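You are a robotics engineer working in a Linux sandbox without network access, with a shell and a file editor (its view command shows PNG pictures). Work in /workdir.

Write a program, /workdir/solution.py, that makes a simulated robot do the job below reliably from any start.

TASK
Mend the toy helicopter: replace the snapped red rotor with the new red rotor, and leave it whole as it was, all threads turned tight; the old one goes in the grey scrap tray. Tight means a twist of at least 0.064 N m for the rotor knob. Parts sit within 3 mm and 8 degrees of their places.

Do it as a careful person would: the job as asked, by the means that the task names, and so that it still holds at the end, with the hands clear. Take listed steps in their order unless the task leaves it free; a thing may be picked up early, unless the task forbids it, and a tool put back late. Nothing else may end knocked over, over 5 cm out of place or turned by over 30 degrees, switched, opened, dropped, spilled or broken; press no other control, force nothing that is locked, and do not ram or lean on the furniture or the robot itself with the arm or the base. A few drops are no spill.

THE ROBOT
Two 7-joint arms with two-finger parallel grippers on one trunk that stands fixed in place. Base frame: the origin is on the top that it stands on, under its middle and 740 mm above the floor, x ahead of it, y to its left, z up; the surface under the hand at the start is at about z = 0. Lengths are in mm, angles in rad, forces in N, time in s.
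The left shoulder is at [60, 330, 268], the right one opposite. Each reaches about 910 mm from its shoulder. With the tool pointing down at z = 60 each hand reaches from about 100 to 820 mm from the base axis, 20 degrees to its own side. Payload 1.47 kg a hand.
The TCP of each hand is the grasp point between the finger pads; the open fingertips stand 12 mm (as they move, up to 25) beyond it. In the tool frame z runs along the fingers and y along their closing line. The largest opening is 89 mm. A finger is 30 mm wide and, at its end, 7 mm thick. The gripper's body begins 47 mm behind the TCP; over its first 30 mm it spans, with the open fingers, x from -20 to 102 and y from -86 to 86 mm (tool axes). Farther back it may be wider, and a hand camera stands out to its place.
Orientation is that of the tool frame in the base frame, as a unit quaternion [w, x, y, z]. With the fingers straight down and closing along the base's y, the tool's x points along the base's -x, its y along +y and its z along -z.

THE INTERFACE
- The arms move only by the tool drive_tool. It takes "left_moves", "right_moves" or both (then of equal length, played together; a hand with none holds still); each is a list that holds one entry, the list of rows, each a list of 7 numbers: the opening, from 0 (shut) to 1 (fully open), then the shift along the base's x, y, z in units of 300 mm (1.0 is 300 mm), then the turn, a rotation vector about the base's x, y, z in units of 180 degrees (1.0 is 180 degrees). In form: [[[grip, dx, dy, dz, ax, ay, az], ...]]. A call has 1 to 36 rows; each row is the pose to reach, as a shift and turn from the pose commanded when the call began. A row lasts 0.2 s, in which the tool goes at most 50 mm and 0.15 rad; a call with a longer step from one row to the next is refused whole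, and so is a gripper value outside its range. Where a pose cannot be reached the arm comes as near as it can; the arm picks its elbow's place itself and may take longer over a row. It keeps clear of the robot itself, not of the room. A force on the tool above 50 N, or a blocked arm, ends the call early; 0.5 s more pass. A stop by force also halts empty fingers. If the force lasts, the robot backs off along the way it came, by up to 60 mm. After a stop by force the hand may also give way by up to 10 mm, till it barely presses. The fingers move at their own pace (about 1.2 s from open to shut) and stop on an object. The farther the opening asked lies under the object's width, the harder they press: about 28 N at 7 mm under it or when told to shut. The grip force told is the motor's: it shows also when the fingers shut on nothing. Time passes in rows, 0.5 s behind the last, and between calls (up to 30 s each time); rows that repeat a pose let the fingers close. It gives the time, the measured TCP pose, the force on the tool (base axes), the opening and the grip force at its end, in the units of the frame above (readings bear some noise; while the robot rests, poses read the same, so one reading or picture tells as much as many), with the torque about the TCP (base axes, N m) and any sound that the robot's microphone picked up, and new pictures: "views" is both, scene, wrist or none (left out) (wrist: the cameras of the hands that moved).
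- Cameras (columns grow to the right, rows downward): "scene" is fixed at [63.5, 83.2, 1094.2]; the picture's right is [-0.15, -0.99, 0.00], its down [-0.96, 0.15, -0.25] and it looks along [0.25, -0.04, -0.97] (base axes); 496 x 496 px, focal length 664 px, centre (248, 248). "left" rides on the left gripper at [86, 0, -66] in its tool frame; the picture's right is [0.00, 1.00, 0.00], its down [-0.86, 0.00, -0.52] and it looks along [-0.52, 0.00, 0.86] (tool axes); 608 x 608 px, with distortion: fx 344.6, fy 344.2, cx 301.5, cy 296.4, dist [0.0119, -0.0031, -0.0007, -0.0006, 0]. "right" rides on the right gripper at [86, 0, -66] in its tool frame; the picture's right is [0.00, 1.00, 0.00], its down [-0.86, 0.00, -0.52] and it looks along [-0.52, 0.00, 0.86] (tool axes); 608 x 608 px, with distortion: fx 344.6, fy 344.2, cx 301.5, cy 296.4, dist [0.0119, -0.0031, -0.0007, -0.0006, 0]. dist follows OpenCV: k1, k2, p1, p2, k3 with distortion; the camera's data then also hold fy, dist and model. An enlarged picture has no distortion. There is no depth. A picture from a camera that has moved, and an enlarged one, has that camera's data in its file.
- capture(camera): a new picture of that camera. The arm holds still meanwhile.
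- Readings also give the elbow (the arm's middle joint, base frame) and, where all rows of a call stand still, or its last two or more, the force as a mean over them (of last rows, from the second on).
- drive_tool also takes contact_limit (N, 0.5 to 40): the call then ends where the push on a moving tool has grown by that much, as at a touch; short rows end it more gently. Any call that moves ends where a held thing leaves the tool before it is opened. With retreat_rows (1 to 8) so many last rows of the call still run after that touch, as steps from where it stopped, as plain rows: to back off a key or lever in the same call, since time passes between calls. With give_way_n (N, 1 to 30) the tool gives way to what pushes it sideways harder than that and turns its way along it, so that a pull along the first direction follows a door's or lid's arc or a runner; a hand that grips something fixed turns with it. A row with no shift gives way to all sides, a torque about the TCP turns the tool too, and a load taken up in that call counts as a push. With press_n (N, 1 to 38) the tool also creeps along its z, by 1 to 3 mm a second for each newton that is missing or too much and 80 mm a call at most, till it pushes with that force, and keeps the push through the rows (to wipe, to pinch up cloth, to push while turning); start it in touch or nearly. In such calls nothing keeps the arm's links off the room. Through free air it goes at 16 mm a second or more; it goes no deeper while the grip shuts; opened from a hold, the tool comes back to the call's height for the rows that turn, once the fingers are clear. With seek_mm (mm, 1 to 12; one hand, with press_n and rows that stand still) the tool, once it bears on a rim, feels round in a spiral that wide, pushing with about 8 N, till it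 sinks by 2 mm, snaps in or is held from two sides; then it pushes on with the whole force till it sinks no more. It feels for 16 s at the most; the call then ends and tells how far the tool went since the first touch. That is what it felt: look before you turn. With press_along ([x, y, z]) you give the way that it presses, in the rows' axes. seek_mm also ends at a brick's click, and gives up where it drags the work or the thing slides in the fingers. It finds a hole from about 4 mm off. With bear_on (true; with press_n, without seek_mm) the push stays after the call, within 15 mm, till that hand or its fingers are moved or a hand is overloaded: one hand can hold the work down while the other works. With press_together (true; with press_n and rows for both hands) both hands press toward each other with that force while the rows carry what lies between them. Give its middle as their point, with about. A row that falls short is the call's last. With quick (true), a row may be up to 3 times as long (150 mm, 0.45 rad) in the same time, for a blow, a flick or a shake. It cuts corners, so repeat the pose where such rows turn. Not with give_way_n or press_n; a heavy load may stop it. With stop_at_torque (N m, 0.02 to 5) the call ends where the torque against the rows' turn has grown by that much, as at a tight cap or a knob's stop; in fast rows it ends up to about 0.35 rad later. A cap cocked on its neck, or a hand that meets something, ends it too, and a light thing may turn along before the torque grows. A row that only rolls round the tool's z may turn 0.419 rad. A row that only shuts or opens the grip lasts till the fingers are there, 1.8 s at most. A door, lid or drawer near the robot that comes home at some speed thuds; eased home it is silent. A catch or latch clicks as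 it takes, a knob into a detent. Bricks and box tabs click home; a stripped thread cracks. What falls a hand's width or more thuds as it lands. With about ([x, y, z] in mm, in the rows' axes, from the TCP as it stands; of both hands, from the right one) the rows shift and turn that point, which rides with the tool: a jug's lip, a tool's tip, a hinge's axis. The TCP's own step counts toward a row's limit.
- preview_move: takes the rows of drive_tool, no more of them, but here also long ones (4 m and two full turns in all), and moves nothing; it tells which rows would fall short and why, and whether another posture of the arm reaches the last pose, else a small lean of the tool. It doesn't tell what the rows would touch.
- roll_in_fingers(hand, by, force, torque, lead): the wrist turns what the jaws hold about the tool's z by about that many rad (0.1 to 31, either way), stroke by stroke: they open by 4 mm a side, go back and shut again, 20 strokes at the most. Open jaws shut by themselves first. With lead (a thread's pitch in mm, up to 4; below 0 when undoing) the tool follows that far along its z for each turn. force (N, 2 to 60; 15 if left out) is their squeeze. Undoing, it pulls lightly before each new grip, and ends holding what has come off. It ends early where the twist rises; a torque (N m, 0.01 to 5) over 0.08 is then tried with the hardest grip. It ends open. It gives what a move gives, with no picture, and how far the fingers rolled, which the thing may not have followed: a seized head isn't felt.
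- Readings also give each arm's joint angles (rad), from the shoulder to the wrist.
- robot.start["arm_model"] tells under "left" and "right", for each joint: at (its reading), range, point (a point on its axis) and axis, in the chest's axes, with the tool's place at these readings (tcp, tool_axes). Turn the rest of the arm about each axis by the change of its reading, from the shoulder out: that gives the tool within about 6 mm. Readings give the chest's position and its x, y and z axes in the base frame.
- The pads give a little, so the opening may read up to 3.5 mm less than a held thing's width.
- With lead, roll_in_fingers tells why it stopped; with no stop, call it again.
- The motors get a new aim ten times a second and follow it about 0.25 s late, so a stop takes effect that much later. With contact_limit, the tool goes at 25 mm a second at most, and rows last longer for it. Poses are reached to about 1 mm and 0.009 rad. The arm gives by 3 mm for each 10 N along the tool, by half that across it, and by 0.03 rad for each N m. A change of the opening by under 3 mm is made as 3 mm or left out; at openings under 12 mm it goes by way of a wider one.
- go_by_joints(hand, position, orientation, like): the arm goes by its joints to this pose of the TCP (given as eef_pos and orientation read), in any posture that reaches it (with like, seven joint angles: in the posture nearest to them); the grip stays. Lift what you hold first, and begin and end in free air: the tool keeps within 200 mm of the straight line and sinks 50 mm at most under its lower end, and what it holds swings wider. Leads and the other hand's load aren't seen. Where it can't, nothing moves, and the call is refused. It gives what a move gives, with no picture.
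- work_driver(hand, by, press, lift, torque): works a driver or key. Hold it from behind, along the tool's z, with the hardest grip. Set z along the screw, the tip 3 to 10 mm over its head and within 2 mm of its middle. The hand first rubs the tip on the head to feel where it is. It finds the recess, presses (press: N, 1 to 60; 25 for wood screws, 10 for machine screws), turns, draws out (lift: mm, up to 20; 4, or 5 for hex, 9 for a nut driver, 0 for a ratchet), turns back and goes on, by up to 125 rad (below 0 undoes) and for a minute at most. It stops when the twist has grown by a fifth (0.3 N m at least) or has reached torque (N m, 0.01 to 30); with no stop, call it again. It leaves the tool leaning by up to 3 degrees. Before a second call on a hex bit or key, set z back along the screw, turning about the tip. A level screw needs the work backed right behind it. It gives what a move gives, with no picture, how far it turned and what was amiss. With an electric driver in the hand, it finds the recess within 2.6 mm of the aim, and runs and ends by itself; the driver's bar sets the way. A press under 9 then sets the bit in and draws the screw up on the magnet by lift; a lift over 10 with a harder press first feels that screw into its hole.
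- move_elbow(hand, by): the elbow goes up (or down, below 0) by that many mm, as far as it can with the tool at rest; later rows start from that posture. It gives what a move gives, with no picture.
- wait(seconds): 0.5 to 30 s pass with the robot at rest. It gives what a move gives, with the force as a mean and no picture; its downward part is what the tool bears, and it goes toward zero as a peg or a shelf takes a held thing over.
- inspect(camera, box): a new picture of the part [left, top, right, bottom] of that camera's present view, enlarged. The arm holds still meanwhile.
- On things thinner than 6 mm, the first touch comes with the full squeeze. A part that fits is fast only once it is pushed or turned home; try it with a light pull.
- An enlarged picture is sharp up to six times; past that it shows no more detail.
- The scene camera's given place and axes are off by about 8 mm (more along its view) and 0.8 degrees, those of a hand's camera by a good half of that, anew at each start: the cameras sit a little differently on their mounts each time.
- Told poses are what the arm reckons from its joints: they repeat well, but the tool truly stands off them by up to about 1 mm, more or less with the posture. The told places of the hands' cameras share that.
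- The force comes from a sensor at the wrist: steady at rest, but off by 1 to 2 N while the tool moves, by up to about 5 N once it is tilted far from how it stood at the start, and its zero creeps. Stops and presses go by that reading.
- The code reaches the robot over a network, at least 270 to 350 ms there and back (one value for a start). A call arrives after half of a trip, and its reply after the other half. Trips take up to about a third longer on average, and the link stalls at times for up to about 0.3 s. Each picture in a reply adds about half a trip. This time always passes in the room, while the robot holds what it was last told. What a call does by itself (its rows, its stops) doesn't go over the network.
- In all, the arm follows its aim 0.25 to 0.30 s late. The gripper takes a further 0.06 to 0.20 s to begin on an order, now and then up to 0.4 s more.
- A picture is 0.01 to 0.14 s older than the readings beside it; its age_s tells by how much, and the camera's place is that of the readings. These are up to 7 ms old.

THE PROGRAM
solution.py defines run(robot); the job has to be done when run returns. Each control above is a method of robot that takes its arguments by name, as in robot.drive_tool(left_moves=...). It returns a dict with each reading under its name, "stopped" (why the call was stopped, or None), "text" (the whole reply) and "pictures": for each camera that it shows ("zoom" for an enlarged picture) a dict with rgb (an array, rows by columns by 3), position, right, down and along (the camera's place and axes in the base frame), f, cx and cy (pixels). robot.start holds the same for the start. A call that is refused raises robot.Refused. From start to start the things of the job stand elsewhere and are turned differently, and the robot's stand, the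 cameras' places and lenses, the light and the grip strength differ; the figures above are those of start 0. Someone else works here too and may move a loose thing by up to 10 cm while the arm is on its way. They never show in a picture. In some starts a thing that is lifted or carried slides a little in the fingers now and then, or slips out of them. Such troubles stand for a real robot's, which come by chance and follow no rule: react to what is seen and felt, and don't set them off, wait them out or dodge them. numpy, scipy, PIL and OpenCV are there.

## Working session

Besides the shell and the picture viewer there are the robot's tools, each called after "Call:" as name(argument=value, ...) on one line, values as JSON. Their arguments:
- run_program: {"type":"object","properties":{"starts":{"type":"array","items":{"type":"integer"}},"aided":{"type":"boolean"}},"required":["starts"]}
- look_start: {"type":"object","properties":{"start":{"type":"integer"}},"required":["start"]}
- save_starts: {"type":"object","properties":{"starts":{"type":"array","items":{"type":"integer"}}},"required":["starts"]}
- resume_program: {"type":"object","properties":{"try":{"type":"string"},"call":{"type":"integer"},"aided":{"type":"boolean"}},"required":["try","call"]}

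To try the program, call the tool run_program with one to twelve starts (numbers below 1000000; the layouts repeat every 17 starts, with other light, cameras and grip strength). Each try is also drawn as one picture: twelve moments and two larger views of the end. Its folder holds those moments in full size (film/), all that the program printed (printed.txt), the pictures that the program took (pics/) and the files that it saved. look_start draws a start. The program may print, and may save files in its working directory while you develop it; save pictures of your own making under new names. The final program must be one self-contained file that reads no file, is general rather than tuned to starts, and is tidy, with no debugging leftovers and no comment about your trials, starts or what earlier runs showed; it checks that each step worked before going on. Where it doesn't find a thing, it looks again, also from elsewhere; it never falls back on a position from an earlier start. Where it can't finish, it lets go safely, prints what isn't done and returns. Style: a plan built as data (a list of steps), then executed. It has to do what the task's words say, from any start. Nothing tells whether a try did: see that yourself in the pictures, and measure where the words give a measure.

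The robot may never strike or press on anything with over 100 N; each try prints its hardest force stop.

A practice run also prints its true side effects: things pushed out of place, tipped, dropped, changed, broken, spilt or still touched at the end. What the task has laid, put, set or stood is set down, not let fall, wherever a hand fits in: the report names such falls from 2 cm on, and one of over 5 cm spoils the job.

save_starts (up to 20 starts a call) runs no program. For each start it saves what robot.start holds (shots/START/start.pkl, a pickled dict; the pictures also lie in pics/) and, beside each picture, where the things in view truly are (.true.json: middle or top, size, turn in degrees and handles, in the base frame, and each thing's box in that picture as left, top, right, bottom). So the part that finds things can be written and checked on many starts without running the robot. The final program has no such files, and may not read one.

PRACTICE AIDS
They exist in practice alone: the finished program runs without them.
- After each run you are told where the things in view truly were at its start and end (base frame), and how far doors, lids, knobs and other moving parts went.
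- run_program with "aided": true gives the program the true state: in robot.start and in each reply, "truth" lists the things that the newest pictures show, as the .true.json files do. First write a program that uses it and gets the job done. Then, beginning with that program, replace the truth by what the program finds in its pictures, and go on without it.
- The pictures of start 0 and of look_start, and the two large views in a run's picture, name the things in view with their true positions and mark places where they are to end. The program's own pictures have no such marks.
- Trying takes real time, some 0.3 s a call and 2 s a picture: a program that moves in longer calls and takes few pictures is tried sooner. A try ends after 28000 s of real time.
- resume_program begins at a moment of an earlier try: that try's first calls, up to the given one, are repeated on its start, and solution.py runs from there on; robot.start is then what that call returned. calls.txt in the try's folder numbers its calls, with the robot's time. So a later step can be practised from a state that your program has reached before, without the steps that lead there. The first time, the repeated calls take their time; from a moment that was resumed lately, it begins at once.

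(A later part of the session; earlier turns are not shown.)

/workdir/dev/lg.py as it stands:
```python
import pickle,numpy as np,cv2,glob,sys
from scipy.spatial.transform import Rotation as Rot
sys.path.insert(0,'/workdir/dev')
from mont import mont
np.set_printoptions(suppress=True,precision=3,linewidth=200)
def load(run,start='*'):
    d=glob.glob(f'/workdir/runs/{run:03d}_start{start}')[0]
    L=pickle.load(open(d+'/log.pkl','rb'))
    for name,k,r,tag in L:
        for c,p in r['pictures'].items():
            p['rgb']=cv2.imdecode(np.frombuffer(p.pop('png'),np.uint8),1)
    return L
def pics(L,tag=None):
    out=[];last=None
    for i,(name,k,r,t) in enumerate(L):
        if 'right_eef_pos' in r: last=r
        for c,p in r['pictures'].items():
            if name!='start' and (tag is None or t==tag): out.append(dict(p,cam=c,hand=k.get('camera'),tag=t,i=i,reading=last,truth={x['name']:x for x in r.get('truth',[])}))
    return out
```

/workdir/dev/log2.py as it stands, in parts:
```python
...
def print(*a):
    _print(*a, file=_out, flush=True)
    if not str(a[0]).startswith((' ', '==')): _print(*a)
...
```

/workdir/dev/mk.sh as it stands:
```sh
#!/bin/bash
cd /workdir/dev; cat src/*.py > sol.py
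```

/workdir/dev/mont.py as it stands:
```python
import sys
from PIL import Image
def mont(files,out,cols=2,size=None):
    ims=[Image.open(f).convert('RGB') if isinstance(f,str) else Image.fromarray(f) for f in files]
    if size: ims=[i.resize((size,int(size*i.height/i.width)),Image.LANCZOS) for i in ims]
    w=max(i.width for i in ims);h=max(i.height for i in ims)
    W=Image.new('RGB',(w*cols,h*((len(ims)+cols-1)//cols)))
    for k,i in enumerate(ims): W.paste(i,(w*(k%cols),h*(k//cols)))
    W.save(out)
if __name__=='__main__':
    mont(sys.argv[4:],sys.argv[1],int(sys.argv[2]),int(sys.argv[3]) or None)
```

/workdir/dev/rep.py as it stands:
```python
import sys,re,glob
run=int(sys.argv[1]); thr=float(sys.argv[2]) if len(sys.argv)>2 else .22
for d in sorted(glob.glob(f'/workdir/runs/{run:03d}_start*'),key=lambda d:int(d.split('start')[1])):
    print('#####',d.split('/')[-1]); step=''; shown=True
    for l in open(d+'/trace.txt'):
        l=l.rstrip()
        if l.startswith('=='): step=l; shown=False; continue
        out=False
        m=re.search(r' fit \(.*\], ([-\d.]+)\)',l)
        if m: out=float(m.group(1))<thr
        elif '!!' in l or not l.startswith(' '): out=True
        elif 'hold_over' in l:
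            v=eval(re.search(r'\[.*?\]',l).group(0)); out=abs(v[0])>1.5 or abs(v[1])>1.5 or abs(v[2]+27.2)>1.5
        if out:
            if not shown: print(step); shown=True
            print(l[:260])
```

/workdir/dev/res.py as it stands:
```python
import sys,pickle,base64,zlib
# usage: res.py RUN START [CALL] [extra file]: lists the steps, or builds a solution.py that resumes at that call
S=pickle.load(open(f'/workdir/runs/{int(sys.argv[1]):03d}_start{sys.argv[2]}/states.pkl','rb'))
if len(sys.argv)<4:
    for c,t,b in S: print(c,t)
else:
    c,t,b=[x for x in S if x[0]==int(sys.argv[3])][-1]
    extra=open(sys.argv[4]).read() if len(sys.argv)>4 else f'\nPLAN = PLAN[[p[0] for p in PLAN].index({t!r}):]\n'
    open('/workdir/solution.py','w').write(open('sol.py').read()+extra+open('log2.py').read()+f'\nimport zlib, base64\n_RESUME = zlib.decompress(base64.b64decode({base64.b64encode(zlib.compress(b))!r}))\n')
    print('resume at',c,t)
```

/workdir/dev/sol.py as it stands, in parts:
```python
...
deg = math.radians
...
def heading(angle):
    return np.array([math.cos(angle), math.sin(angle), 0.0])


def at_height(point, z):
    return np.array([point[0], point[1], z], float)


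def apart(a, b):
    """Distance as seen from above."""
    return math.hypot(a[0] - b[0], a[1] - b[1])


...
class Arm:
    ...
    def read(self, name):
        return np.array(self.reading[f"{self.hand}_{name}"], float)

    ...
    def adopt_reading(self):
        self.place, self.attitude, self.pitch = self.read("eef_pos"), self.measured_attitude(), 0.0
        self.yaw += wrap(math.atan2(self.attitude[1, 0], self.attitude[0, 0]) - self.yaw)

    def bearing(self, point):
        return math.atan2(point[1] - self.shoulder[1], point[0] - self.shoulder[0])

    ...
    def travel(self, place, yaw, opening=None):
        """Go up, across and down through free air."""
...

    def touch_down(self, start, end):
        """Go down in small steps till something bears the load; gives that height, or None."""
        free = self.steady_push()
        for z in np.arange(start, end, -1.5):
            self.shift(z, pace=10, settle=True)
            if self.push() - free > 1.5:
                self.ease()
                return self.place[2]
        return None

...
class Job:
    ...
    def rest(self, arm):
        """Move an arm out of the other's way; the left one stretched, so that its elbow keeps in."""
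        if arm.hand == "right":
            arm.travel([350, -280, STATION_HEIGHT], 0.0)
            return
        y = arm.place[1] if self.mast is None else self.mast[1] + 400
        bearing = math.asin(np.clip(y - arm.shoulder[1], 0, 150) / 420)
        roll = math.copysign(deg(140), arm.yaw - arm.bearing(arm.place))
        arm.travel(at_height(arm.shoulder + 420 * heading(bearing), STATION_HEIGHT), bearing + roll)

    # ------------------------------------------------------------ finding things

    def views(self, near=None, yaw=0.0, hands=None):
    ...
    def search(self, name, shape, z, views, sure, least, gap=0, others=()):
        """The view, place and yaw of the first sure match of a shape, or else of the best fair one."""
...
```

```bash
cd /workdir/dev; grep -v '!!' ../runs/025_start14/trace.txt | grep -E '^  \(' | python3 -c "
import sys,re
for l in sys.stdin:
    h,t=l.split('[',1); t=eval('['+t); o=[]
    for x in t:
        m=re.search(r'\(row (\d+): (.*?);',x); o.append('ok' if not m else '%d:%s'%((int(m.group(1))-2)*10,m.group(2)[-12:]))
    print(h,o)
"; python3 - <<'E'
import sys; sys.path.insert(0,'/workdir/dev')
from lg import *
# left arm posture at rest in the runs
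for run,s in ((22,14),(22,13),(22,15),(22,18),(22,24),(15,9),(17,11),(21,10)):
    L=pickle.load(open(f'/workdir/runs/{run:03d}_start{s}/log.pkl','rb')); seen=[]
    for n,k,r,t in L:
        if 'right_moves' in k and 'knob' in t.split(':')[0]:
            j=np.round(r['left_joint angles'][:4],1).tolist()
            if j not in [x[0] for x in seen]: seen.append((j,r['left_elbow']))
    print(run,s,seen, L[0][2]['arm_model']['left']['point'][:2])
E
```

```text
  (214, 142) 138  ['ok', 'ok']
  (214, 142) 150  ['ok', 'ok']
  (214, 142) 160  ['60:he other arm', 'ok']
  (214, 142) 175  ['50:he other arm', 'ok']
  (214, 142) 200  ['50:he other arm', 'ok']
  (214, 142) 240  ['60:he other arm', 'ok']
  (214, 142) 270  ['ok', 'ok']
  (175, 150) 138  ['30:he other arm', 'ok']
  (175, 150) 150  ['30:he other arm', 'ok']
  (175, 150) 160  ['30:he other arm', 'ok']
  (175, 150) 175  ['20:he other arm', 'ok']
  (175, 150) 200  ['20:he other arm', 'ok']
  (175, 150) 240  ['30:he other arm', 'ok']
  (175, 150) 270  ['30:he other arm', '40:he other arm']
  (159, 162) 138  ['20:he other arm', '130:he other arm']
  (159, 162) 150  ['10:he other arm', '40:he other arm']
  (159, 162) 160  ['10:he other arm', '40:he other arm']
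  (159, 162) 175  ['10:he other arm', '50:he other arm']
  (159, 162) 200  ['10:he other arm', '30:he other arm']
  (159, 162) 240  ['10:he other arm', '20:he other arm']
  (159, 162) 270  ['20:he other arm', '20:he other arm']
  (140, 165) 138  ['0:he other arm', '0:he other arm']
  (140, 165) 150  ['0:he other arm', '0:he other arm']
  (140, 165) 160  ['0:he other arm', '0:he other arm']
  (140, 165) 175  ['0:he other arm', '0:he other arm']
  (140, 165) 200  ['0:he other arm', '0:he other arm']
  (140, 165) 240  ['0:he other arm', '0:he other arm']
  (140, 165) 270  ['0:he other arm', '0:he other arm']
  (183, 81) 138  ['ok', 'ok']
  (183, 81) 150  ['ok', 'ok']
  (183, 81) 160  ['ok', 'ok']
  (183, 81) 175  ['ok', 'ok']
  (183, 81) 200  ['ok', 'ok']
  (183, 81) 240  ['ok', 'ok']
  (183, 81) 270  ['ok', 'ok']
22 14 [([-0.1, -0.2, -0.2, 1.9], [49.9, 338.9, 565.2])] [[60.0, 330.0, 0.0], [60.0, 330.0, 0.0]]
22 13 [([0.9, -0.5, -1.0, 1.9], [31.1, 440.1, 543.0]), ([1.1, -0.6, -1.1, 1.9], [34.0, 484.9, 521.0])] [[60.0, 330.0, 0.0], [60.0, 330.0, 0.0]]
22 15 [([0.3, -0.2, -0.5, 1.9], [45.1, 363.0, 563.0]), ([0.4, -0.3, -0.7, 1.9], [40.9, 375.0, 561.9])] [[60.0, 330.0, 0.0], [60.0, 330.0, 0.0]]
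22 18 [([0.8, -0.4, -1.0, 1.9], [33.0, 426.0, 548.1]), ([1.1, -0.6, -1.1, 1.9], [33.0, 471.2, 528.9])] [[60.0, 330.0, 0.0], [60.0, 330.0, 0.0]]
22 24 [([0.4, -0.2, -0.4, 1.9], [54.1, 352.0, 565.1]), ([0.4, -0.2, -0.3, 1.9], [54.1, 352.0, 565.1])] [[60.0, 330.0, 0.0], [60.0, 330.0, 0.0]]
15 9 [([-0.1, -0.2, -0.2, 1.9], [49.9, 342.0, 565.0]), ([-0.4, -0.2, 0.1, 1.9], [55.9, 324.9, 566.0])] [[60.0, 330.0, 0.0], [60.0, 330.0, 0.0]]
17 11 [([-1.0, -0.2, 0.6, 1.9], [71.1, 294.0, 563.2]), ([0.6, -0.3, -0.8, 1.9], [36.0, 398.0, 556.7])] [[60.0, 330.0, 0.0], [60.0, 330.0, 0.0]]
21 10 [([0.2, -0.2, -0.5, 1.9], [43.9, 360.9, 564.0]), ([0.1, -0.2, -0.4, 1.9], [46.2, 354.1, 564.1])] [[60.0, 330.0, 0.0], [60.0, 330.0, 0.0]]
```

View /workdir/runs/024_start14/film.png

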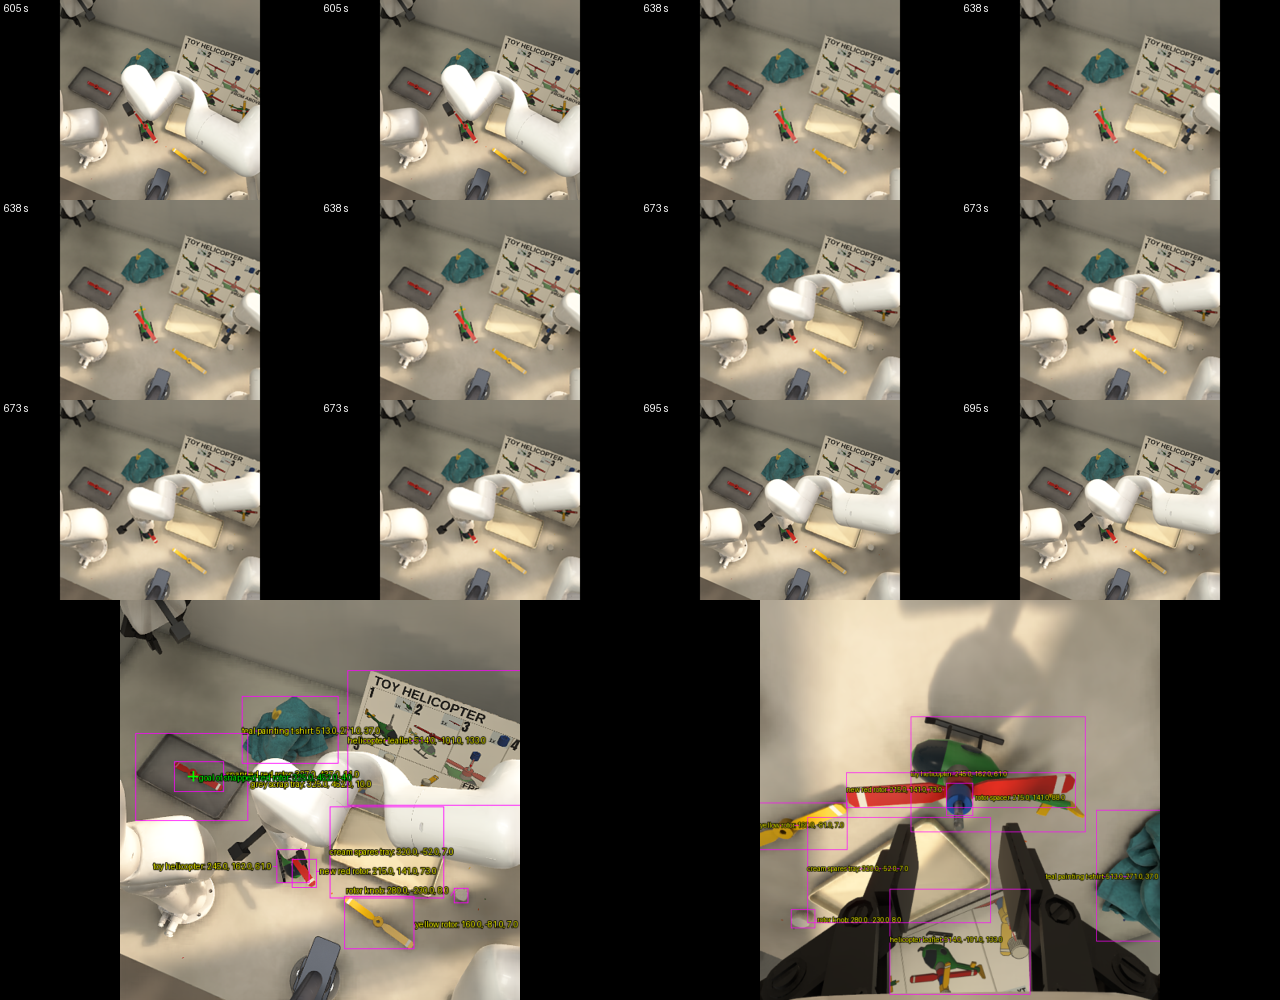

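```bash
cd /workdir/dev; cat > x2.py <<'E'

def _map(job):
    import re
    arm, left = job.arm, job.arms['left']; arm.travel([330, 0, 260], arm.bearing([330, 0]))
    for j1 in (-0.5, 0.0, 0.5, 1.0, 1.5):
        q = left.read('joint angles'); like = q.copy(); like[0] = j1; like[2] = q[0] + q[2] - j1
        try:
            left.reading = arm.robot.go_by_joints(hand='left', position=left.read('eef_pos').tolist(), orientation=left.read('orientation').tolist(), like=like.tolist())
        except arm.robot.Refused as e: print(' refused', e); continue
        print(' J1', j1, left.read('joint angles').tolist(), left.read('elbow').tolist(), left.read('eef_pos').tolist(), left.reading['time'])
        for z in (142, 170, 200, 240):
            out = []
            for d in (200, 215, 230, 245, 260):
                place = at_height(left.shoulder + d * heading(-deg(47)), z); b = arm.bearing(place)
                poses = [(at_height([330, 0], z), b), (place, b)] + [(place, b + deg(a)) for a in range(10, 151, 10)]
                rows = [[.5, *(p - arm.place) / 300, 0, 0, (y - arm.yaw) / math.pi] for p, y in poses]
                m = re.search(r'\(row (\d+): (.*?);', arm.robot._r.preview_move(right_moves=[np.array(rows).tolist()])['text'])
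                out.append('%d:%s' % (d, 'ok' if not m else (int(m.group(1)) - 2) * 10))
            print('   z', z, out)
PLAN = [('map', _map)]
E
python3 res.py 22 14 304 x2.py
```

```text
resume at 304 mount the spacer
```

Call:
resume_program(try="022_start14", call=304)

```text
start 14: the program ran to its end; ended at 655 s after 108 calls; force stops 0; side effects: none; picture: runs/026_start14/film.png
truly, at the start (base frame, mm): toy helicopter middle [266.0, 147.0, 61.0], turned -166.0 degrees; new red rotor middle [320.0, -52.0, 11.0], turned -91.0 degrees; rotor spacer middle [230.0, 138.0, 88.0], turned -166.0 degrees; yellow rotor middle [230.0, 138.0, 103.0], turned -58.0 degrees; rotor knob middle [230.0, 138.0, 119.0], turned -166.0 degrees; snapped red rotor middle [243.0, 147.0, 73.0], turned -146.0 degrees; heli tray left top [325.0, 452.0, 4.0], turned -97.0 degrees; helicopter leaflet middle [514.0, -101.0, 133.0], turned -93.0 degrees; grey scrap tray middle [325.0, 452.0, 10.0], turned -97.0 degrees; cream spares tray middle [320.0, -52.0, 7.0], turned -91.0 degrees; teal painting t-shirt middle [513.0, 271.0, 37.0], its own corners (two of the hem, then the upper outer ends) [[433.0, 272.0, 2.0], [507.0, 282.0, 1.0], [562.0, 177.0, 1.0], [459.0, 354.0, 1.0]], the middle of its top edge [597.0, 257.0, 5.0], 19% lying open
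truly, at the end (base frame, mm): toy helicopter middle [245.0, 162.0, 61.0], turned -145.0 degrees; new red rotor middle [215.0, 141.0, 73.0], turned 56.0 degrees; rotor spacer middle [329.0, -270.0, 8.0], turned 42.0 degrees; yellow rotor middle [160.0, -81.0, 7.0], turned -105.0 degrees; rotor knob middle [280.0, -230.0, 8.0], turned -67.0 degrees; snapped red rotor middle [327.0, 437.0, 11.0], turned 82.0 degrees; heli tray left top [325.0, 452.0, 4.0], turned -97.0 degrees; cream spares tray middle [320.0, -52.0, 7.0], turned -91.0 degrees; helicopter leaflet middle [514.0, -101.0, 133.0], turned -93.0 degrees; grey scrap tray middle [325.0, 452.0, 10.0], turned -97.0 degrees; teal painting t-shirt middle [513.0, 271.0, 37.0], its own corners (two of the hem, then the upper outer ends) [[433.0, 272.0, 2.0], [507.0, 282.0, 1.0], [562.0, 177.0, 1.0], [459.0, 354.0, 1.0]], the middle of its top edge [597.0, 257.0, 5.0], 19% lying open
The helicopter is mended.
```

```bash
cd /workdir/dev; cut -c1-200 ../runs/026_start14/trace.txt
```

```text
== map call 1 t 0
 J1 -0.5 [-0.527, -0.201, 0.147, 1.901, 0.026, 1.438, -2.468] [57.8, 320.1, 566.1] [452.0, 479.7, 350.2] 611.7
   z 142 ['200:50', '215:60', '230:ok', '245:ok', '260:ok']
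   z 170 ['200:40', '215:50', '230:60', '245:ok', '260:ok']
   z 200 ['200:40', '215:50', '230:60', '245:ok', '260:ok']
   z 240 ['200:50', '215:50', '230:60', '245:ok', '260:ok']
 J1 0.0 [0.0, -0.209, -0.319, 1.901, -0.07, 1.44, -2.382] [47.9, 347.0, 565.1] [452.1, 479.6, 350.2] 621.0
   z 142 ['200:ok', '215:ok', '230:ok', '245:ok', '260:ok']
   z 170 ['200:60', '215:ok', '230:ok', '245:ok', '260:ok']
   z 200 ['200:70', '215:ok', '230:ok', '245:ok', '260:ok']
   z 240 ['200:80', '215:ok', '230:ok', '245:ok', '260:ok']
 J1 0.5 [0.471, -0.278, -0.712, 1.901, -0.187, 1.452, -2.279] [37.9, 380.1, 561.2] [452.0, 479.7, 350.5] 629.9
   z 142 ['200:ok', '215:ok', '230:ok', '245:ok', '260:ok']
   z 170 ['200:ok', '215:ok', '230:ok', '245:ok', '260:ok']
   z 200 ['200:ok', '215:ok', '230:ok', '245:ok', '260:ok']
   z 240 ['200:ok', '215:ok', '230:ok', '245:ok', '260:ok']
 J1 1.0 [0.798, -0.394, -0.942, 1.894, -0.323, 1.489, -2.161] [31.2, 420.1, 549.9] [451.8, 479.8, 350.5] 638.6
   z 142 ['200:ok', '215:ok', '230:ok', '245:ok', '260:ok']
   z 170 ['200:ok', '215:ok', '230:ok', '245:ok', '260:ok']
   z 200 ['200:ok', '215:ok', '230:ok', '245:ok', '260:ok']
   z 240 ['200:ok', '215:ok', '230:ok', '245:ok', '260:ok']
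 J1 1.5 [0.794, -0.394, -0.941, 1.894, -0.323, 1.489, -2.161] [31.2, 420.1, 549.9] [451.8, 480.0, 350.6] 647.2
   z 142 ['200:ok', '215:ok', '230:ok', '245:ok', '260:ok']
   z 170 ['200:ok', '215:ok', '230:ok', '245:ok', '260:ok']
   z 200 ['200:ok', '215:ok', '230:ok', '245:ok', '260:ok']
   z 240 ['200:ok', '215:ok', '230:ok', '245:ok', '260:ok']
   truth: 
The helicopter is mended.
```

```bash
cd /workdir/dev; python3 - <<'E'
def edit(p,*pairs):
    s=open(p).read()
    for a,b in pairs:
        assert s.count(a)==1,(a,s.count(a))
        s=s.replace(a,b)
    open(p,'w').write(s)
edit('src/60_arm.py',('''    def touch_down(self''','''    def swivel(self, first_joint):
        """Turn the shoulder round its post, with the hand staying where it is."""
        like = self.read("joint angles")
        like[[0, 2]] = first_joint, like[0] + like[2] - first_joint
        self.reading = self.robot.go_by_joints(hand=self.hand, position=self.read("eef_pos").tolist(),
                                               orientation=self.read("orientation").tolist(), like=like.tolist())
        self.adopt_reading()

    def touch_down(self'''))
edit('src/70_job.py',('''STATION_HEIGHT), bearing + roll)
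''','''STATION_HEIGHT), bearing + roll)
        if self.mast is not None and apart(self.mast, arm.shoulder) < 300 and arm.read("joint angles")[0] < 0.4:
            arm.swivel(0.6)     # or the shoulder's housing would be in the way of the other hand's camera
'''))
E
./mk.sh; cat sol.py log2.py > ../solution.py; python3 -m py_compile ../solution.py
```

```text
(no output)
```

Call:
run_program(starts=[14,25,26,27,28,29,31,33,34], aided=true)

```text
start 14: the program ran to its end; ended at 1003 s after 528 calls; force stops 0; side effects: none; picture: runs/027_start14/film.png
truly, at the start (base frame, mm): toy helicopter middle [266.0, 147.0, 61.0], turned -166.0 degrees; new red rotor middle [320.0, -52.0, 11.0], turned -91.0 degrees; rotor spacer middle [230.0, 138.0, 88.0], turned -166.0 degrees; yellow rotor middle [230.0, 138.0, 103.0], turned -58.0 degrees; rotor knob middle [230.0, 138.0, 119.0], turned -166.0 degrees; snapped red rotor middle [243.0, 147.0, 73.0], turned -146.0 degrees; heli tray left top [325.0, 452.0, 4.0], turned -97.0 degrees; helicopter leaflet middle [514.0, -101.0, 133.0], turned -93.0 degrees; grey scrap tray middle [325.0, 452.0, 10.0], turned -97.0 degrees; cream spares tray middle [320.0, -52.0, 7.0], turned -91.0 degrees; teal painting t-shirt middle [513.0, 271.0, 37.0], its own corners (two of the hem, then the upper outer ends) [[433.0, 272.0, 2.0], [507.0, 282.0, 1.0], [562.0, 177.0, 1.0], [459.0, 354.0, 1.0]], the middle of its top edge [597.0, 257.0, 5.0], 19% lying open
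truly, at the end (base frame, mm): toy helicopter middle [265.0, 148.0, 61.0], turned -166.0 degrees; new red rotor middle [229.0, 138.0, 73.0], turned 35.0 degrees; rotor spacer middle [229.0, 139.0, 88.0], turned 17.0 degrees; yellow rotor middle [229.0, 139.0, 103.0], turned -58.0 degrees; rotor knob middle [229.0, 139.0, 119.0], turned 66.0 degrees; snapped red rotor middle [326.0, 437.0, 11.0], turned 83.0 degrees; heli tray left top [325.0, 452.0, 4.0], turned -97.0 degrees; helicopter leaflet middle [514.0, -101.0, 133.0], turned -93.0 degrees; grey scrap tray middle [325.0, 452.0, 10.0], turned -97.0 degrees; teal painting t-shirt middle [513.0, 271.0, 37.0], its own corners (two of the hem, then the upper outer ends) [[433.0, 272.0, 2.0], [507.0, 282.0, 1.0], [562.0, 177.0, 1.0], [459.0, 354.0, 1.0]], the middle of its top edge [597.0, 257.0, 5.0], 19% lying open; cream spares tray middle [315.0, -51.0, 7.0], turned -91.0 degrees
The helicopter is mended.

start 25: the program ran to its end; ended at 906 s after 494 calls; force stops 0; side effects: none; picture: runs/027_start25/film.png
truly, at the start (base frame, mm): toy helicopter middle [187.0, 13.0, 61.0], turned -122.0 degrees; new red rotor middle [279.0, -242.0, 11.0], turned -99.0 degrees; rotor spacer middle [168.0, -19.0, 88.0], turned -122.0 degrees; yellow rotor middle [168.0, -19.0, 103.0], turned -14.0 degrees; rotor knob middle [168.0, -19.0, 119.0], turned -122.0 degrees; snapped red rotor middle [171.0, -4.0, 73.0], turned -102.0 degrees; teal painting t-shirt middle [513.0, 120.0, 37.0], its own corners (two of the hem, then the upper outer ends) [[433.0, 121.0, 2.0], [507.0, 132.0, 1.0], [562.0, 27.0, 1.0], [459.0, 203.0, 1.0]], the middle of its top edge [597.0, 107.0, 5.0], 19%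 lying open; helicopter leaflet middle [538.0, -215.0, 133.0], turned -83.0 degrees; grey scrap tray middle [298.0, 309.0, 10.0], turned -76.0 degrees; cream spares tray middle [279.0, -242.0, 7.0], turned -99.0 degrees
truly, at the end (base frame, mm): toy helicopter middle [200.0, 3.0, 61.0], turned -129.0 degrees; new red rotor middle [177.0, -25.0, 73.0], turned -109.0 degrees; rotor spacer middle [176.0, -25.0, 88.0], turned -129.0 degrees; yellow rotor middle [176.0, -25.0, 103.0], turned -21.0 degrees; rotor knob middle [177.0, -25.0, 119.0], turned 101.0 degrees; snapped red rotor middle [298.0, 324.0, 11.0], turned -76.0 degrees; heli tray left top [298.0, 309.0, 4.0], turned -76.0 degrees; helicopter leaflet middle [538.0, -215.0, 133.0], turned -83.0 degrees; cream spares tray middle [279.0, -242.0, 7.0], turned -99.0 degrees; grey scrap tray middle [298.0, 309.0, 10.0], turned -76.0 degrees; teal painting t-shirt middle [513.0, 120.0, 37.0], its own corners (two of the hem, then the upper outer ends) [[433.0, 121.0, 2.0], [507.0, 132.0, 1.0], [562.0, 27.0, 1.0], [459.0, 203.0, 1.0]], the middle of its top edge [597.0, 107.0, 5.0], 19% lying open
The helicopter is mended.

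start 26: the program ran to its end; ended at 961 s after 509 calls; force stops 0; side effects: none; picture: runs/027_start26/film.png
truly, at the start (base frame, mm): toy helicopter middle [235.0, 198.0, 61.0], turned -103.0 degrees; new red rotor middle [351.0, -71.0, 11.0], turned -80.0 degrees; rotor spacer middle [227.0, 162.0, 88.0], turned -103.0 degrees; yellow rotor middle [227.0, 162.0, 103.0], turned 5.0 degrees; rotor knob middle [227.0, 162.0, 119.0], turned -103.0 degrees; snapped red rotor middle [225.0, 178.0, 73.0], turned -83.0 degrees; heli tray left top [334.0, 443.0, 4.0], turned -74.0 degrees; grey scrap tray middle [334.0, 443.0, 10.0], turned -74.0 degrees; cream spares tray middle [351.0, -71.0, 7.0], turned -80.0 degrees; teal painting t-shirt middle [563.0, 271.0, 37.0], its own corners (two of the hem, then the upper outer ends) [[483.0, 272.0, 2.0], [557.0, 282.0, 1.0], [612.0, 177.0, 1.0], [509.0, 354.0, 1.0]], the middle of its top edge [647.0, 257.0, 5.0], 19% lying open; helicopter leaflet middle [619.0, -68.0, 133.0], turned -86.0 degrees
truly, at the end (base frame, mm): toy helicopter middle [235.0, 199.0, 61.0], turned -102.0 degrees; new red rotor middle [227.0, 163.0, 73.0], turned -79.0 degrees; rotor spacer middle [227.0, 162.0, 88.0], turned -113.0 degrees; yellow rotor middle [227.0, 163.0, 103.0], turned 7.0 degrees; rotor knob middle [227.0, 163.0, 119.0], turned 79.0 degrees; snapped red rotor middle [341.0, 430.0, 11.0], turned 105.0 degrees; heli tray left top [334.0, 443.0, 4.0], turned -74.0 degrees; grey scrap tray middle [334.0, 443.0, 10.0], turned -74.0 degrees; teal painting t-shirt middle [563.0, 271.0, 37.0], its own corners (two of the hem, then the upper outer ends) [[483.0, 272.0, 2.0], [557.0, 282.0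, 1.0], [612.0, 177.0, 1.0], [509.0, 354.0, 1.0]], the middle of its top edge [647.0, 257.0, 5.0], 19% lying open; cream spares tray middle [351.0, -71.0, 7.0], turned -80.0 degrees; helicopter leaflet middle [619.0, -68.0, 133.0], turned -86.0 degrees
The helicopter is mended.

start 27: the program ran to its end; ended at 991 s after 535 calls; force stops 0; side effects: none; picture: runs/027_start27/film.png
truly, at the start (base frame, mm): toy helicopter middle [261.0, 186.0, 61.0], turned -73.0 degrees; new red rotor middle [345.0, -62.0, 11.0], turned -109.0 degrees; rotor spacer middle [272.0, 150.0, 88.0], turned -73.0 degrees; yellow rotor middle [272.0, 150.0, 103.0], turned 35.0 degrees; rotor knob middle [272.0, 150.0, 119.0], turned -73.0 degrees; snapped red rotor middle [262.0, 163.0, 73.0], turned -53.0 degrees; heli tray left top [362.0, 433.0, 4.0], turned -104.0 degrees; grey scrap tray middle [362.0, 433.0, 10.0], turned -104.0 degrees; cream spares tray middle [345.0, -62.0, 7.0], turned -109.0 degrees; helicopter leaflet middle [576.0, -157.0, 133.0], turned -93.0 degrees; teal painting t-shirt middle [563.0, 271.0, 37.0], its own corners (two of the hem, then the upper outer ends) [[483.0, 272.0, 2.0], [557.0, 282.0, 1.0], [612.0, 177.0, 1.0], [509.0, 354.0, 1.0]], the middle of its top edge [647.0, 257.0, 5.0], 19% lying open
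truly, at the end (base frame, mm): toy helicopter middle [265.0, 177.0, 61.0], turned -79.0 degrees; new red rotor middle [272.0, 141.0, 73.0], turned -58.0 degrees; rotor spacer middle [273.0, 141.0, 88.0], turned -65.0 degrees; yellow rotor middle [272.0, 141.0, 103.0], turned 29.0 degrees; rotor knob middle [272.0, 141.0, 119.0], turned -173.0 degrees; snapped red rotor middle [360.0, 420.0, 11.0], turned 75.0 degrees; heli tray left top [362.0, 433.0, 4.0], turned -104.0 degrees; grey scrap tray middle [362.0, 433.0, 10.0], turned -104.0 degrees; helicopter leaflet middle [576.0, -157.0, 133.0], turned -93.0 degrees; teal painting t-shirt middle [563.0, 271.0, 37.0], its own corners (two of the hem, then the upper outer ends) [[483.0, 272.0, 2.0], [557.0, 282.0, 1.0], [612.0, 177.0, 1.0], [509.0, 354.0, 1.0]], the middle of its top edge [647.0, 257.0, 5.0], 19% lying open; cream spares tray middle [345.0, -62.0, 7.0], turned -109.0 degrees
mount the yellow rotor: the yellow rotor has missed the mast's tip
mount the yellow rotor: stopped in row 1 (right hand): the force on the tool changed by as much as was asked; the commanded pose now lies on the row's line, as far along as the tool got
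The helicopter is mended.

start 28: the program ran to its end; ended at 921 s after 509 calls; force stops 0; side effects: none; picture: runs/027_start28/film.png
truly, at the start (base frame, mm): toy helicopter middle [277.0, 150.0, 61.0], turned -156.0 degrees; new red rotor middle [292.0, -210.0, 11.0], turned -96.0 degrees; yellow rotor middle [243.0, 135.0, 103.0], turned -48.0 degrees; rotor knob middle [243.0, 135.0, 119.0], turned -156.0 degrees; snapped red rotor middle [254.0, 146.0, 73.0], turned -136.0 degrees; heli tray left top [259.0, 368.0, 4.0], turned -84.0 degrees; helicopter leaflet middle [513.0, -143.0, 133.0], turned -94.0 degrees; grey scrap tray middle [259.0, 368.0, 10.0], turned -84.0 degrees; teal painting t-shirt middle [513.0, 220.0, 37.0], its own corners (two of the hem, then the upper outer ends) [[433.0, 221.0, 2.0], [507.0, 232.0, 1.0], [562.0, 127.0, 1.0], [459.0, 303.0, 1.0]], the middle of its top edge [598.0, 207.0, 5.0], 19% lying open; cream spares tray middle [292.0, -210.0, 7.0], turned -96.0 degrees
truly, at the end (base frame, mm): toy helicopter middle [277.0, 150.0, 61.0], turned -156.0 degrees; new red rotor middle [244.0, 135.0, 73.0], turned -134.0 degrees; rotor spacer middle [244.0, 135.0, 88.0], turned 59.0 degrees; yellow rotor middle [243.0, 135.0, 103.0], turned -45.0 degrees; rotor knob middle [244.0, 135.0, 119.0], turned 53.0 degrees; snapped red rotor middle [263.0, 353.0, 11.0], turned 96.0 degrees; heli tray left top [259.0, 368.0, 4.0], turned -84.0 degrees; helicopter leaflet middle [513.0, -143.0, 133.0], turned -94.0 degrees; cream spares tray middle [292.0, -210.0, 7.0], turned -96.0 degrees; grey scrap tray middle [259.0, 368.0, 10.0], turned -84.0 degrees; teal painting t-shirt middle [513.0,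 220.0, 37.0], its own corners (two of the hem, then the upper outer ends) [[433.0, 221.0, 2.0], [507.0, 232.0, 1.0], [562.0, 127.0, 1.0], [459.0, 303.0, 1.0]], the middle of its top edge [598.0, 207.0, 5.0], 19% lying open
The helicopter is mended.

start 29: the program ran to its end; ended at 895 s after 489 calls; force stops 0; side effects: none; picture: runs/027_start29/film.png
truly, at the start (base frame, mm): toy helicopter middle [327.0, 149.0, 61.0], turned -112.0 degrees; new red rotor middle [358.0, -123.0, 11.0], turned -101.0 degrees; rotor spacer middle [314.0, 115.0, 88.0], turned -112.0 degrees; yellow rotor middle [314.0, 115.0, 103.0], turned -4.0 degrees; rotor knob middle [314.0, 115.0, 119.0], turned -112.0 degrees; snapped red rotor middle [314.0, 131.0, 73.0], turned -92.0 degrees; heli tray left top [304.0, 484.0, 4.0], turned -83.0 degrees; helicopter leaflet middle [572.0, -114.0, 133.0], turned -91.0 degrees; cream spares tray middle [358.0, -123.0, 7.0], turned -101.0 degrees; grey scrap tray middle [304.0, 484.0, 10.0], turned -83.0 degrees; teal painting t-shirt middle [563.0, 271.0, 37.0], its own corners (two of the hem, then the upper outer ends) [[483.0, 272.0, 2.0], [557.0, 282.0, 1.0], [612.0, 177.0, 1.0], [509.0, 354.0, 1.0]], the middle of its top edge [647.0, 257.0, 5.0], 19% lying open
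truly, at the end (base frame, mm): toy helicopter middle [323.0, 149.0, 61.0], turned -112.0 degrees; new red rotor middle [309.0, 115.0, 73.0], turned -91.0 degrees; rotor spacer middle [310.0, 114.0, 88.0], turned -53.0 degrees; yellow rotor middle [309.0, 114.0, 103.0], turned -4.0 degrees; rotor knob middle [309.0, 115.0, 119.0], turned 67.0 degrees; snapped red rotor middle [310.0, 469.0, 11.0], turned 97.0 degrees; heli tray left top [304.0, 484.0, 4.0], turned -83.0 degrees; grey scrap tray middle [304.0, 484.0, 10.0], turned -83.0 degrees; cream spares tray middle [358.0, -123.0, 7.0], turned -101.0 degrees; helicopter leaflet middle [572.0, -114.0, 133.0], turned -91.0 degrees; teal painting t-shirt middle [563.0, 271.0, 37.0], its own corners (two of the hem, then the upper outer ends) [[483.0, 272.0, 2.0], [557.0, 282.0, 1.0], [612.0, 177.0, 1.0], [509.0, 354.0, 1.0]], the middle of its top edge [647.0, 257.0, 5.0], 19% lying open
The helicopter is mended.

start 31: the program ran to its end; ended at 970 s after 506 calls; force stops 0; side effects: none; picture: runs/027_start31/film.png
truly, at the start (base frame, mm): toy helicopter middle [266.0, 147.0, 61.0], turned -166.0 degrees; new red rotor middle [320.0, -52.0, 11.0], turned -91.0 degrees; yellow rotor middle [230.0, 138.0, 103.0], turned -58.0 degrees; rotor knob middle [230.0, 138.0, 119.0], turned -166.0 degrees; snapped red rotor middle [243.0, 146.0, 73.0], turned -146.0 degrees; heli tray left top [325.0, 452.0, 4.0], turned -97.0 degrees; helicopter leaflet middle [514.0, -101.0, 133.0], turned -93.0 degrees; grey scrap tray middle [325.0, 452.0, 10.0], turned -97.0 degrees; cream spares tray middle [320.0, -52.0, 7.0], turned -91.0 degrees; teal painting t-shirt middle [513.0, 270.0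, 37.0], its own corners (two of the hem, then the upper outer ends) [[433.0, 271.0, 2.0], [507.0, 282.0, 1.0], [562.0, 177.0, 1.0], [459.0, 353.0, 1.0]], the middle of its top edge [598.0, 257.0, 5.0], 19% lying open
truly, at the end (base frame, mm): toy helicopter middle [251.0, 148.0, 61.0], turned -168.0 degrees; new red rotor middle [215.0, 140.0, 73.0], turned 34.0 degrees; rotor spacer middle [214.0, 141.0, 88.0], turned 17.0 degrees; yellow rotor middle [215.0, 141.0, 103.0], turned -59.0 degrees; rotor knob middle [215.0, 140.0, 119.0], turned 74.0 degrees; snapped red rotor middle [326.0, 435.0, 11.0], turned 83.0 degrees; heli tray left top [325.0, 452.0, 4.0], turned -97.0 degrees; helicopter leaflet middle [514.0, -101.0, 133.0], turned -93.0 degrees; grey scrap tray middle [325.0, 452.0, 10.0], turned -97.0 degrees; teal painting t-shirt middle [513.0, 270.0, 37.0], its own corners (two of the hem, then the upper outer ends) [[433.0, 271.0, 2.0], [507.0, 282.0, 1.0], [562.0, 177.0, 1.0], [459.0, 353.0, 1.0]], the middle of its top edge [598.0, 257.0, 5.0], 19% lying open; cream spares tray middle [320.0, -52.0, 7.0], turned -91.0 degrees
The helicopter is mended.

start 33: the program ran to its end; ended at 904 s after 500 calls; force stops 0; side effects: none; picture: runs/027_start33/film.png
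truly, at the start (base frame, mm): toy helicopter middle [340.0, 154.0, 61.0], turned -62.0 degrees; new red rotor middle [384.0, -108.0, 11.0], turned -73.0 degrees; rotor spacer middle [357.0, 121.0, 88.0], turned -62.0 degrees; yellow rotor middle [357.0, 121.0, 103.0], turned 46.0 degrees; rotor knob middle [357.0, 121.0, 119.0], turned -62.0 degrees; snapped red rotor middle [346.0, 131.0, 73.0], turned -42.0 degrees; heli tray left top [338.0, 392.0, 4.0], turned -108.0 degrees; grey scrap tray middle [338.0, 392.0, 10.0], turned -108.0 degrees; teal painting t-shirt middle [563.0, 270.0, 37.0], its own corners (two of the hem, then the upper outer ends) [[483.0, 271.0, 2.0], [557.0, 282.0, 1.0], [612.0, 177.0, 1.0], [509.0, 353.0, 1.0]], the middle of its top edge [648.0, 257.0, 5.0], 19% lying open; cream spares tray middle [384.0, -108.0, 7.0], turned -73.0 degrees; helicopter leaflet middle [620.0, -118.0, 133.0], turned -94.0 degrees
truly, at the end (base frame, mm): toy helicopter middle [320.0, 152.0, 61.0], turned -57.0 degrees; new red rotor middle [340.0, 122.0, 73.0], turned 145.0 degrees; rotor spacer middle [340.0, 122.0, 88.0], turned -42.0 degrees; yellow rotor middle [340.0, 122.0, 103.0], turned 52.0 degrees; rotor knob middle [340.0, 121.0, 119.0], turned 107.0 degrees; snapped red rotor middle [335.0, 378.0, 11.0], turned 72.0 degrees; heli tray left top [338.0, 392.0, 4.0], turned -108.0 degrees; grey scrap tray middle [338.0, 392.0, 10.0], turned -108.0 degrees; cream spares tray middle [384.0, -108.0, 7.0], turned -73.0 degrees; teal painting t-shirt middle [563.0, 270.0, 37.0], its own corners (two of the hem, then the upper outer ends) [[483.0, 271.0, 2.0], [557.0, 282.0, 1.0], [612.0, 177.0, 1.0], [509.0, 353.0, 1.0]], the middle of its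 top edge [648.0, 257.0, 5.0], 19% lying open; helicopter leaflet middle [620.0, -118.0, 133.0], turned -94.0 degrees
The helicopter is mended.

start 34: the program ran to its end; ended at 886 s after 478 calls; force stops 0; side effects: none; picture: runs/027_start34/film.png
truly, at the start (base frame, mm): toy helicopter middle [178.0, -7.0, 61.0], turned -122.0 degrees; new red rotor middle [351.0, -154.0, 11.0], turned -81.0 degrees; yellow rotor middle [159.0, -38.0, 103.0], turned -14.0 degrees; rotor knob middle [159.0, -38.0, 119.0], turned -122.0 degrees; snapped red rotor middle [162.0, -23.0, 73.0], turned -102.0 degrees; heli tray left top [347.0, 234.0, 4.0], turned -98.0 degrees; helicopter leaflet middle [614.0, -196.0, 133.0], turned -95.0 degrees; cream spares tray middle [351.0, -154.0, 7.0], turned -81.0 degrees; grey scrap tray middle [347.0, 234.0, 10.0], turned -98.0 degrees; teal painting t-shirt middle [563.0, 170.0, 37.0], its own corners (two of the hem, then the upper outer ends) [[483.0, 171.0, 2.0], [557.0, 182.0, 1.0], [612.0, 77.0, 1.0], [509.0, 253.0, 1.0]], the middle of its top edge [647.0, 157.0, 5.0], 19% lying open
truly, at the end (base frame, mm): toy helicopter middle [179.0, -7.0, 61.0], turned -122.0 degrees; new red rotor middle [160.0, -38.0, 73.0], turned 79.0 degrees; rotor spacer middle [158.0, -38.0, 88.0], turned -140.0 degrees; yellow rotor middle [159.0, -38.0, 103.0], turned -15.0 degrees; rotor knob middle [159.0, -38.0, 119.0], turned 90.0 degrees; snapped red rotor middle [348.0, 249.0, 11.0], turned -96.0 degrees; heli tray left top [342.0, 235.0, 4.0], turned -96.0 degrees; cream spares tray middle [351.0, -154.0, 7.0], turned -81.0 degrees; teal painting t-shirt middle [563.0, 170.0, 37.0], its own corners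 (two of the hem, then the upper outer ends) [[483.0, 171.0, 2.0], [557.0, 182.0, 1.0], [612.0, 77.0, 1.0], [509.0, 253.0, 1.0]], the middle of its top edge [647.0, 157.0, 5.0], 19% lying open; helicopter leaflet middle [614.0, -196.0, 133.0], turned -95.0 degrees; grey scrap tray middle [342.0, 235.0, 10.0], turned -96.0 degrees
The helicopter is mended.
```

```bash
cd /workdir/dev; python3 rep.py 27 0.2 | cut -c1-150 | grep -v 'move the hand clear\|is mended'; sed -n '/== mount the yellow/,/== start the knob/p' ../runs/027_start27/trace.txt | cut -c1-250
```

```text
##### 027_start14
== mount the new rotor call 278 t 554.9
      280 fit ([331.9, -47.3, 0.5], 0.03) guess [318.2, -48.0, 2.0]
##### 027_start25
##### 027_start26
== mount the new rotor call 273 t 536.0
      275 fit ([336.6, -82.6, 1.2], 0.13) guess [345.5, -66.7, 2.0]
== mount the yellow rotor call 336 t 658.4
      349 hold_over_mast [0.1, 1.9, -27.5] helicopter [192, 202, 61] y-55 t0; new [213, 172, 73] y-32 t0; spacer [213, 172, 88] y-66 t0; yellow [213, 
##### 027_start27
== mount the yellow rotor call 330 t 641.4
mount the yellow rotor: the yellow rotor has missed the mast's tip
== mount the yellow rotor call 350 t 675.8
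   !! call 359 stopped in row 1 (right hand): the force on the tool changed by as much as was asked; the commanded pose now lies on the row's line, as
mount the yellow rotor: stopped in row 1 (right hand): the force on the tool changed by as much as was asked; the commanded pose now lies on the row's
== mount the yellow rotor call 377 t 718.6
      388 hold_over_mast [0.1, -0.7, -28.8] helicopter [258, 182, 61] y-68 t0; new [271, 148, 73] y-47 t0; spacer [272, 148, 88] y-55 t0; yellow [273,
##### 027_start28
== mount the spacer call 304 t 571.4
      316 hold_over_mast [1.7, -1.0, -27.0] helicopter [288, 150, 61] y-152 t0; new [256, 133, 73] y-132 t0; yellow [160, -70, 7] y-105 t0; knob [299,
== start the knob on its thread call 359 t 666.5
      372 hold_over_mast [1.9, 0.2, -28.0] helicopter [288, 152, 61] y-152 t0; new [255, 134, 73] y-132 t0; yellow [255, 135, 103] y-43 t0; knob [253,
##### 027_start29
##### 027_start31
== start the knob on its thread call 361 t 719.8
      382 fit ([219.0, 140.6, 96.0], 0.07) guess [220.2, 138.0, 96.0]
##### 027_start33
== mount the new rotor call 276 t 521.0
      288 hold_over_mast [-1.2, 0.1, -25.1] helicopter [320, 150, 61] y-47 t0; new [346, 122, 132] y155 t0; spacer [291, -260, 8] y-78 t0; yellow [229
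##### 027_start34
== mount the spacer call 280 t 535.8
      292 hold_over_mast [0.7, -0.3, -24.6] helicopter [192, -5, 61] y-113 t0; new [178, -39, 73] y87 t0; yellow [349, 40, 7] y-30 t0; knob [350, -330
== mount the yellow rotor call 330 t 641.4
      333 fit ([180.2, -60.6, -0.4], 0.46) guess [180.0, -60.0, 0.0]
      337 close_on None z 26.9 F [0.0, 0.2, 0.6] Tz 0.01 w 20.9
      341 fit ([272.2, 147.9, 80.0], 0.47) guess [272.1, 147.8, 80.0]
      342 fit ([255.3, 165.8, 141.8], 0.39) guess [255.6, 166.9, 142.8]
      343 hold_over_mast [-0.3, -1.1, -28.2] helicopter [258, 182, 61] y-68 t0; new [271, 148, 73] y-47 t0; spacer [272, 148, 88] y-54 t0; yellow [273, 150, 135] y39 t0; knob [281, -240, 8] y20 t0; snapped [360, 420, 11] y75 t0;
      344 steady_push 0.10 
   truth: helicopter [258, 182, 61] y-68 t0; new [271, 148, 73] y-47 t0; spacer [272, 148, 88] y-55 t0; yellow [274, 150, 128] y39 t0; knob [281, -240, 8] y20 t0; snapped [360, 420, 11] y75 t0;
mount the yellow rotor: the yellow rotor has missed the mast's tip
== mount the yellow rotor call 350 t 675.8
      352 fit ([271.8, 147.9, 80.0], 0.49) guess [272.2, 147.9, 80.0]
      353 fit ([256.2, 166.3, 141.9], 0.38) guess [257.0, 167.1, 142.7]
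      354 hold_over_mast [-0.8, -0.8, -28.0] helicopter [258, 182, 61] y-68 t0; new [271, 148, 73] y-47 t0; spacer [272, 148, 88] y-55 t0; yellow [273, 150, 135] y39 t0; knob [281, -240, 8] y20 t0; snapped [360, 420, 11] y75 t0;
      355 steady_push 0.30 
   !! call 359 stopped in row 1 (right hand): the force on the tool changed by as much as was asked; the commanded pose now lies on the row's line, as far along as the tool got
   truth: helicopter [258, 182, 61] y-68 t0; new [271, 148, 73] y-47 t0; spacer [272, 148, 88] y-55 t0; yellow [274, 149, 128] y39 t3; knob [281, -240, 8] y20 t0; snapped [360, 420, 11] y75 t0;
mount the yellow rotor: stopped in row 1 (right hand): the force on the tool changed by as much as was asked; the commanded pose now lies on the row's line, as far along as the tool got
      361 free_spot ([190.0, -60.0, 0.0], 1.31) 
      364 steady_push 0.40 
      372 touch_down 25.80 z 25.8 F [0.3, 0.5, 0.9] Tz 0.02 w 20.9
      375 fit ([188.7, -61.8, -1.0], 0.47) guess [190.0, -60.0, 0.0]
== mount the yellow rotor call 377 t 718.6
      378 fit ([188.7, -61.6, -0.8], 0.45) guess [190.0, -60.0, 0.0]
      382 close_on None z 27.6 F [0.0, 0.5, 0.3] Tz 0.01 w 20.9
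      386 fit ([272.0, 147.6, 80.0], 0.50) guess [271.8, 147.9, 80.0]
      387 fit ([255.8, 166.5, 141.6], 0.39) guess [255.7, 167.2, 143.2]
      388 hold_over_mast [0.1, -0.7, -28.8] helicopter [258, 182, 61] y-68 t0; new [271, 148, 73] y-47 t0; spacer [272, 148, 88] y-55 t0; yellow [273, 149, 135] y40 t0; knob [281, -240, 8] y20 t0; snapped [360, 420, 11] y75 t0;
      389 steady_push 0.10 
      394 steady_push 0.10 
      401 touch_down 122.20 z 122.2 F [0.3, 0.4, 0.5] Tz 0.02 w 20.9
      404 fit ([272.2, 147.7, 96.0], 0.42) guess [272.0, 147.6, 96.0]
   truth: helicopter [259, 183, 61] y-68 t0; new [271, 148, 73] y-48 t0; spacer [272, 149, 88] y-54 t0; yellow [272, 148, 103] y40 t0; knob [281, -240, 8] y20 t0; snapped [360, 420, 11] y75 t0;
== start the knob on its thread call 405 t 762.7
```

```bash
cd /workdir/dev; cat > tr.py <<'E'
import sys,pickle
run,s,name=int(sys.argv[1]),sys.argv[2],sys.argv[3]
L=pickle.load(open(f'/workdir/runs/{run:03d}_start{s}/log.pkl','rb')); last=None; li=0
for i,(n,k,r,t) in enumerate(L):
    for x in r.get('truth',[]):
        if x['name']==name:
            v=(x['centre'],x['yaw'])
            if last and v!=last: print('between',li,'and',i,last,'->',v,t[:100])
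            last=v; li=i
E
python3 tr.py 27 14 'cream spares tray'; python3 tr.py 27 34 'grey scrap tray'
```

```text
between 288 and 289 ([320.0, -52.0, 7.0], -91.0) -> ([315.0, -51.0, 7.0], -91.0) mount the new rotor:play<move<close_on<g<take<mount
between 243 and 244 ([347.0, 234.0, 10.0], -98.0) -> ([342.0, 235.0, 10.0], -96.0) put the snapped rotor in the scrap tray:play<move<let_go<put<scrap<g
```

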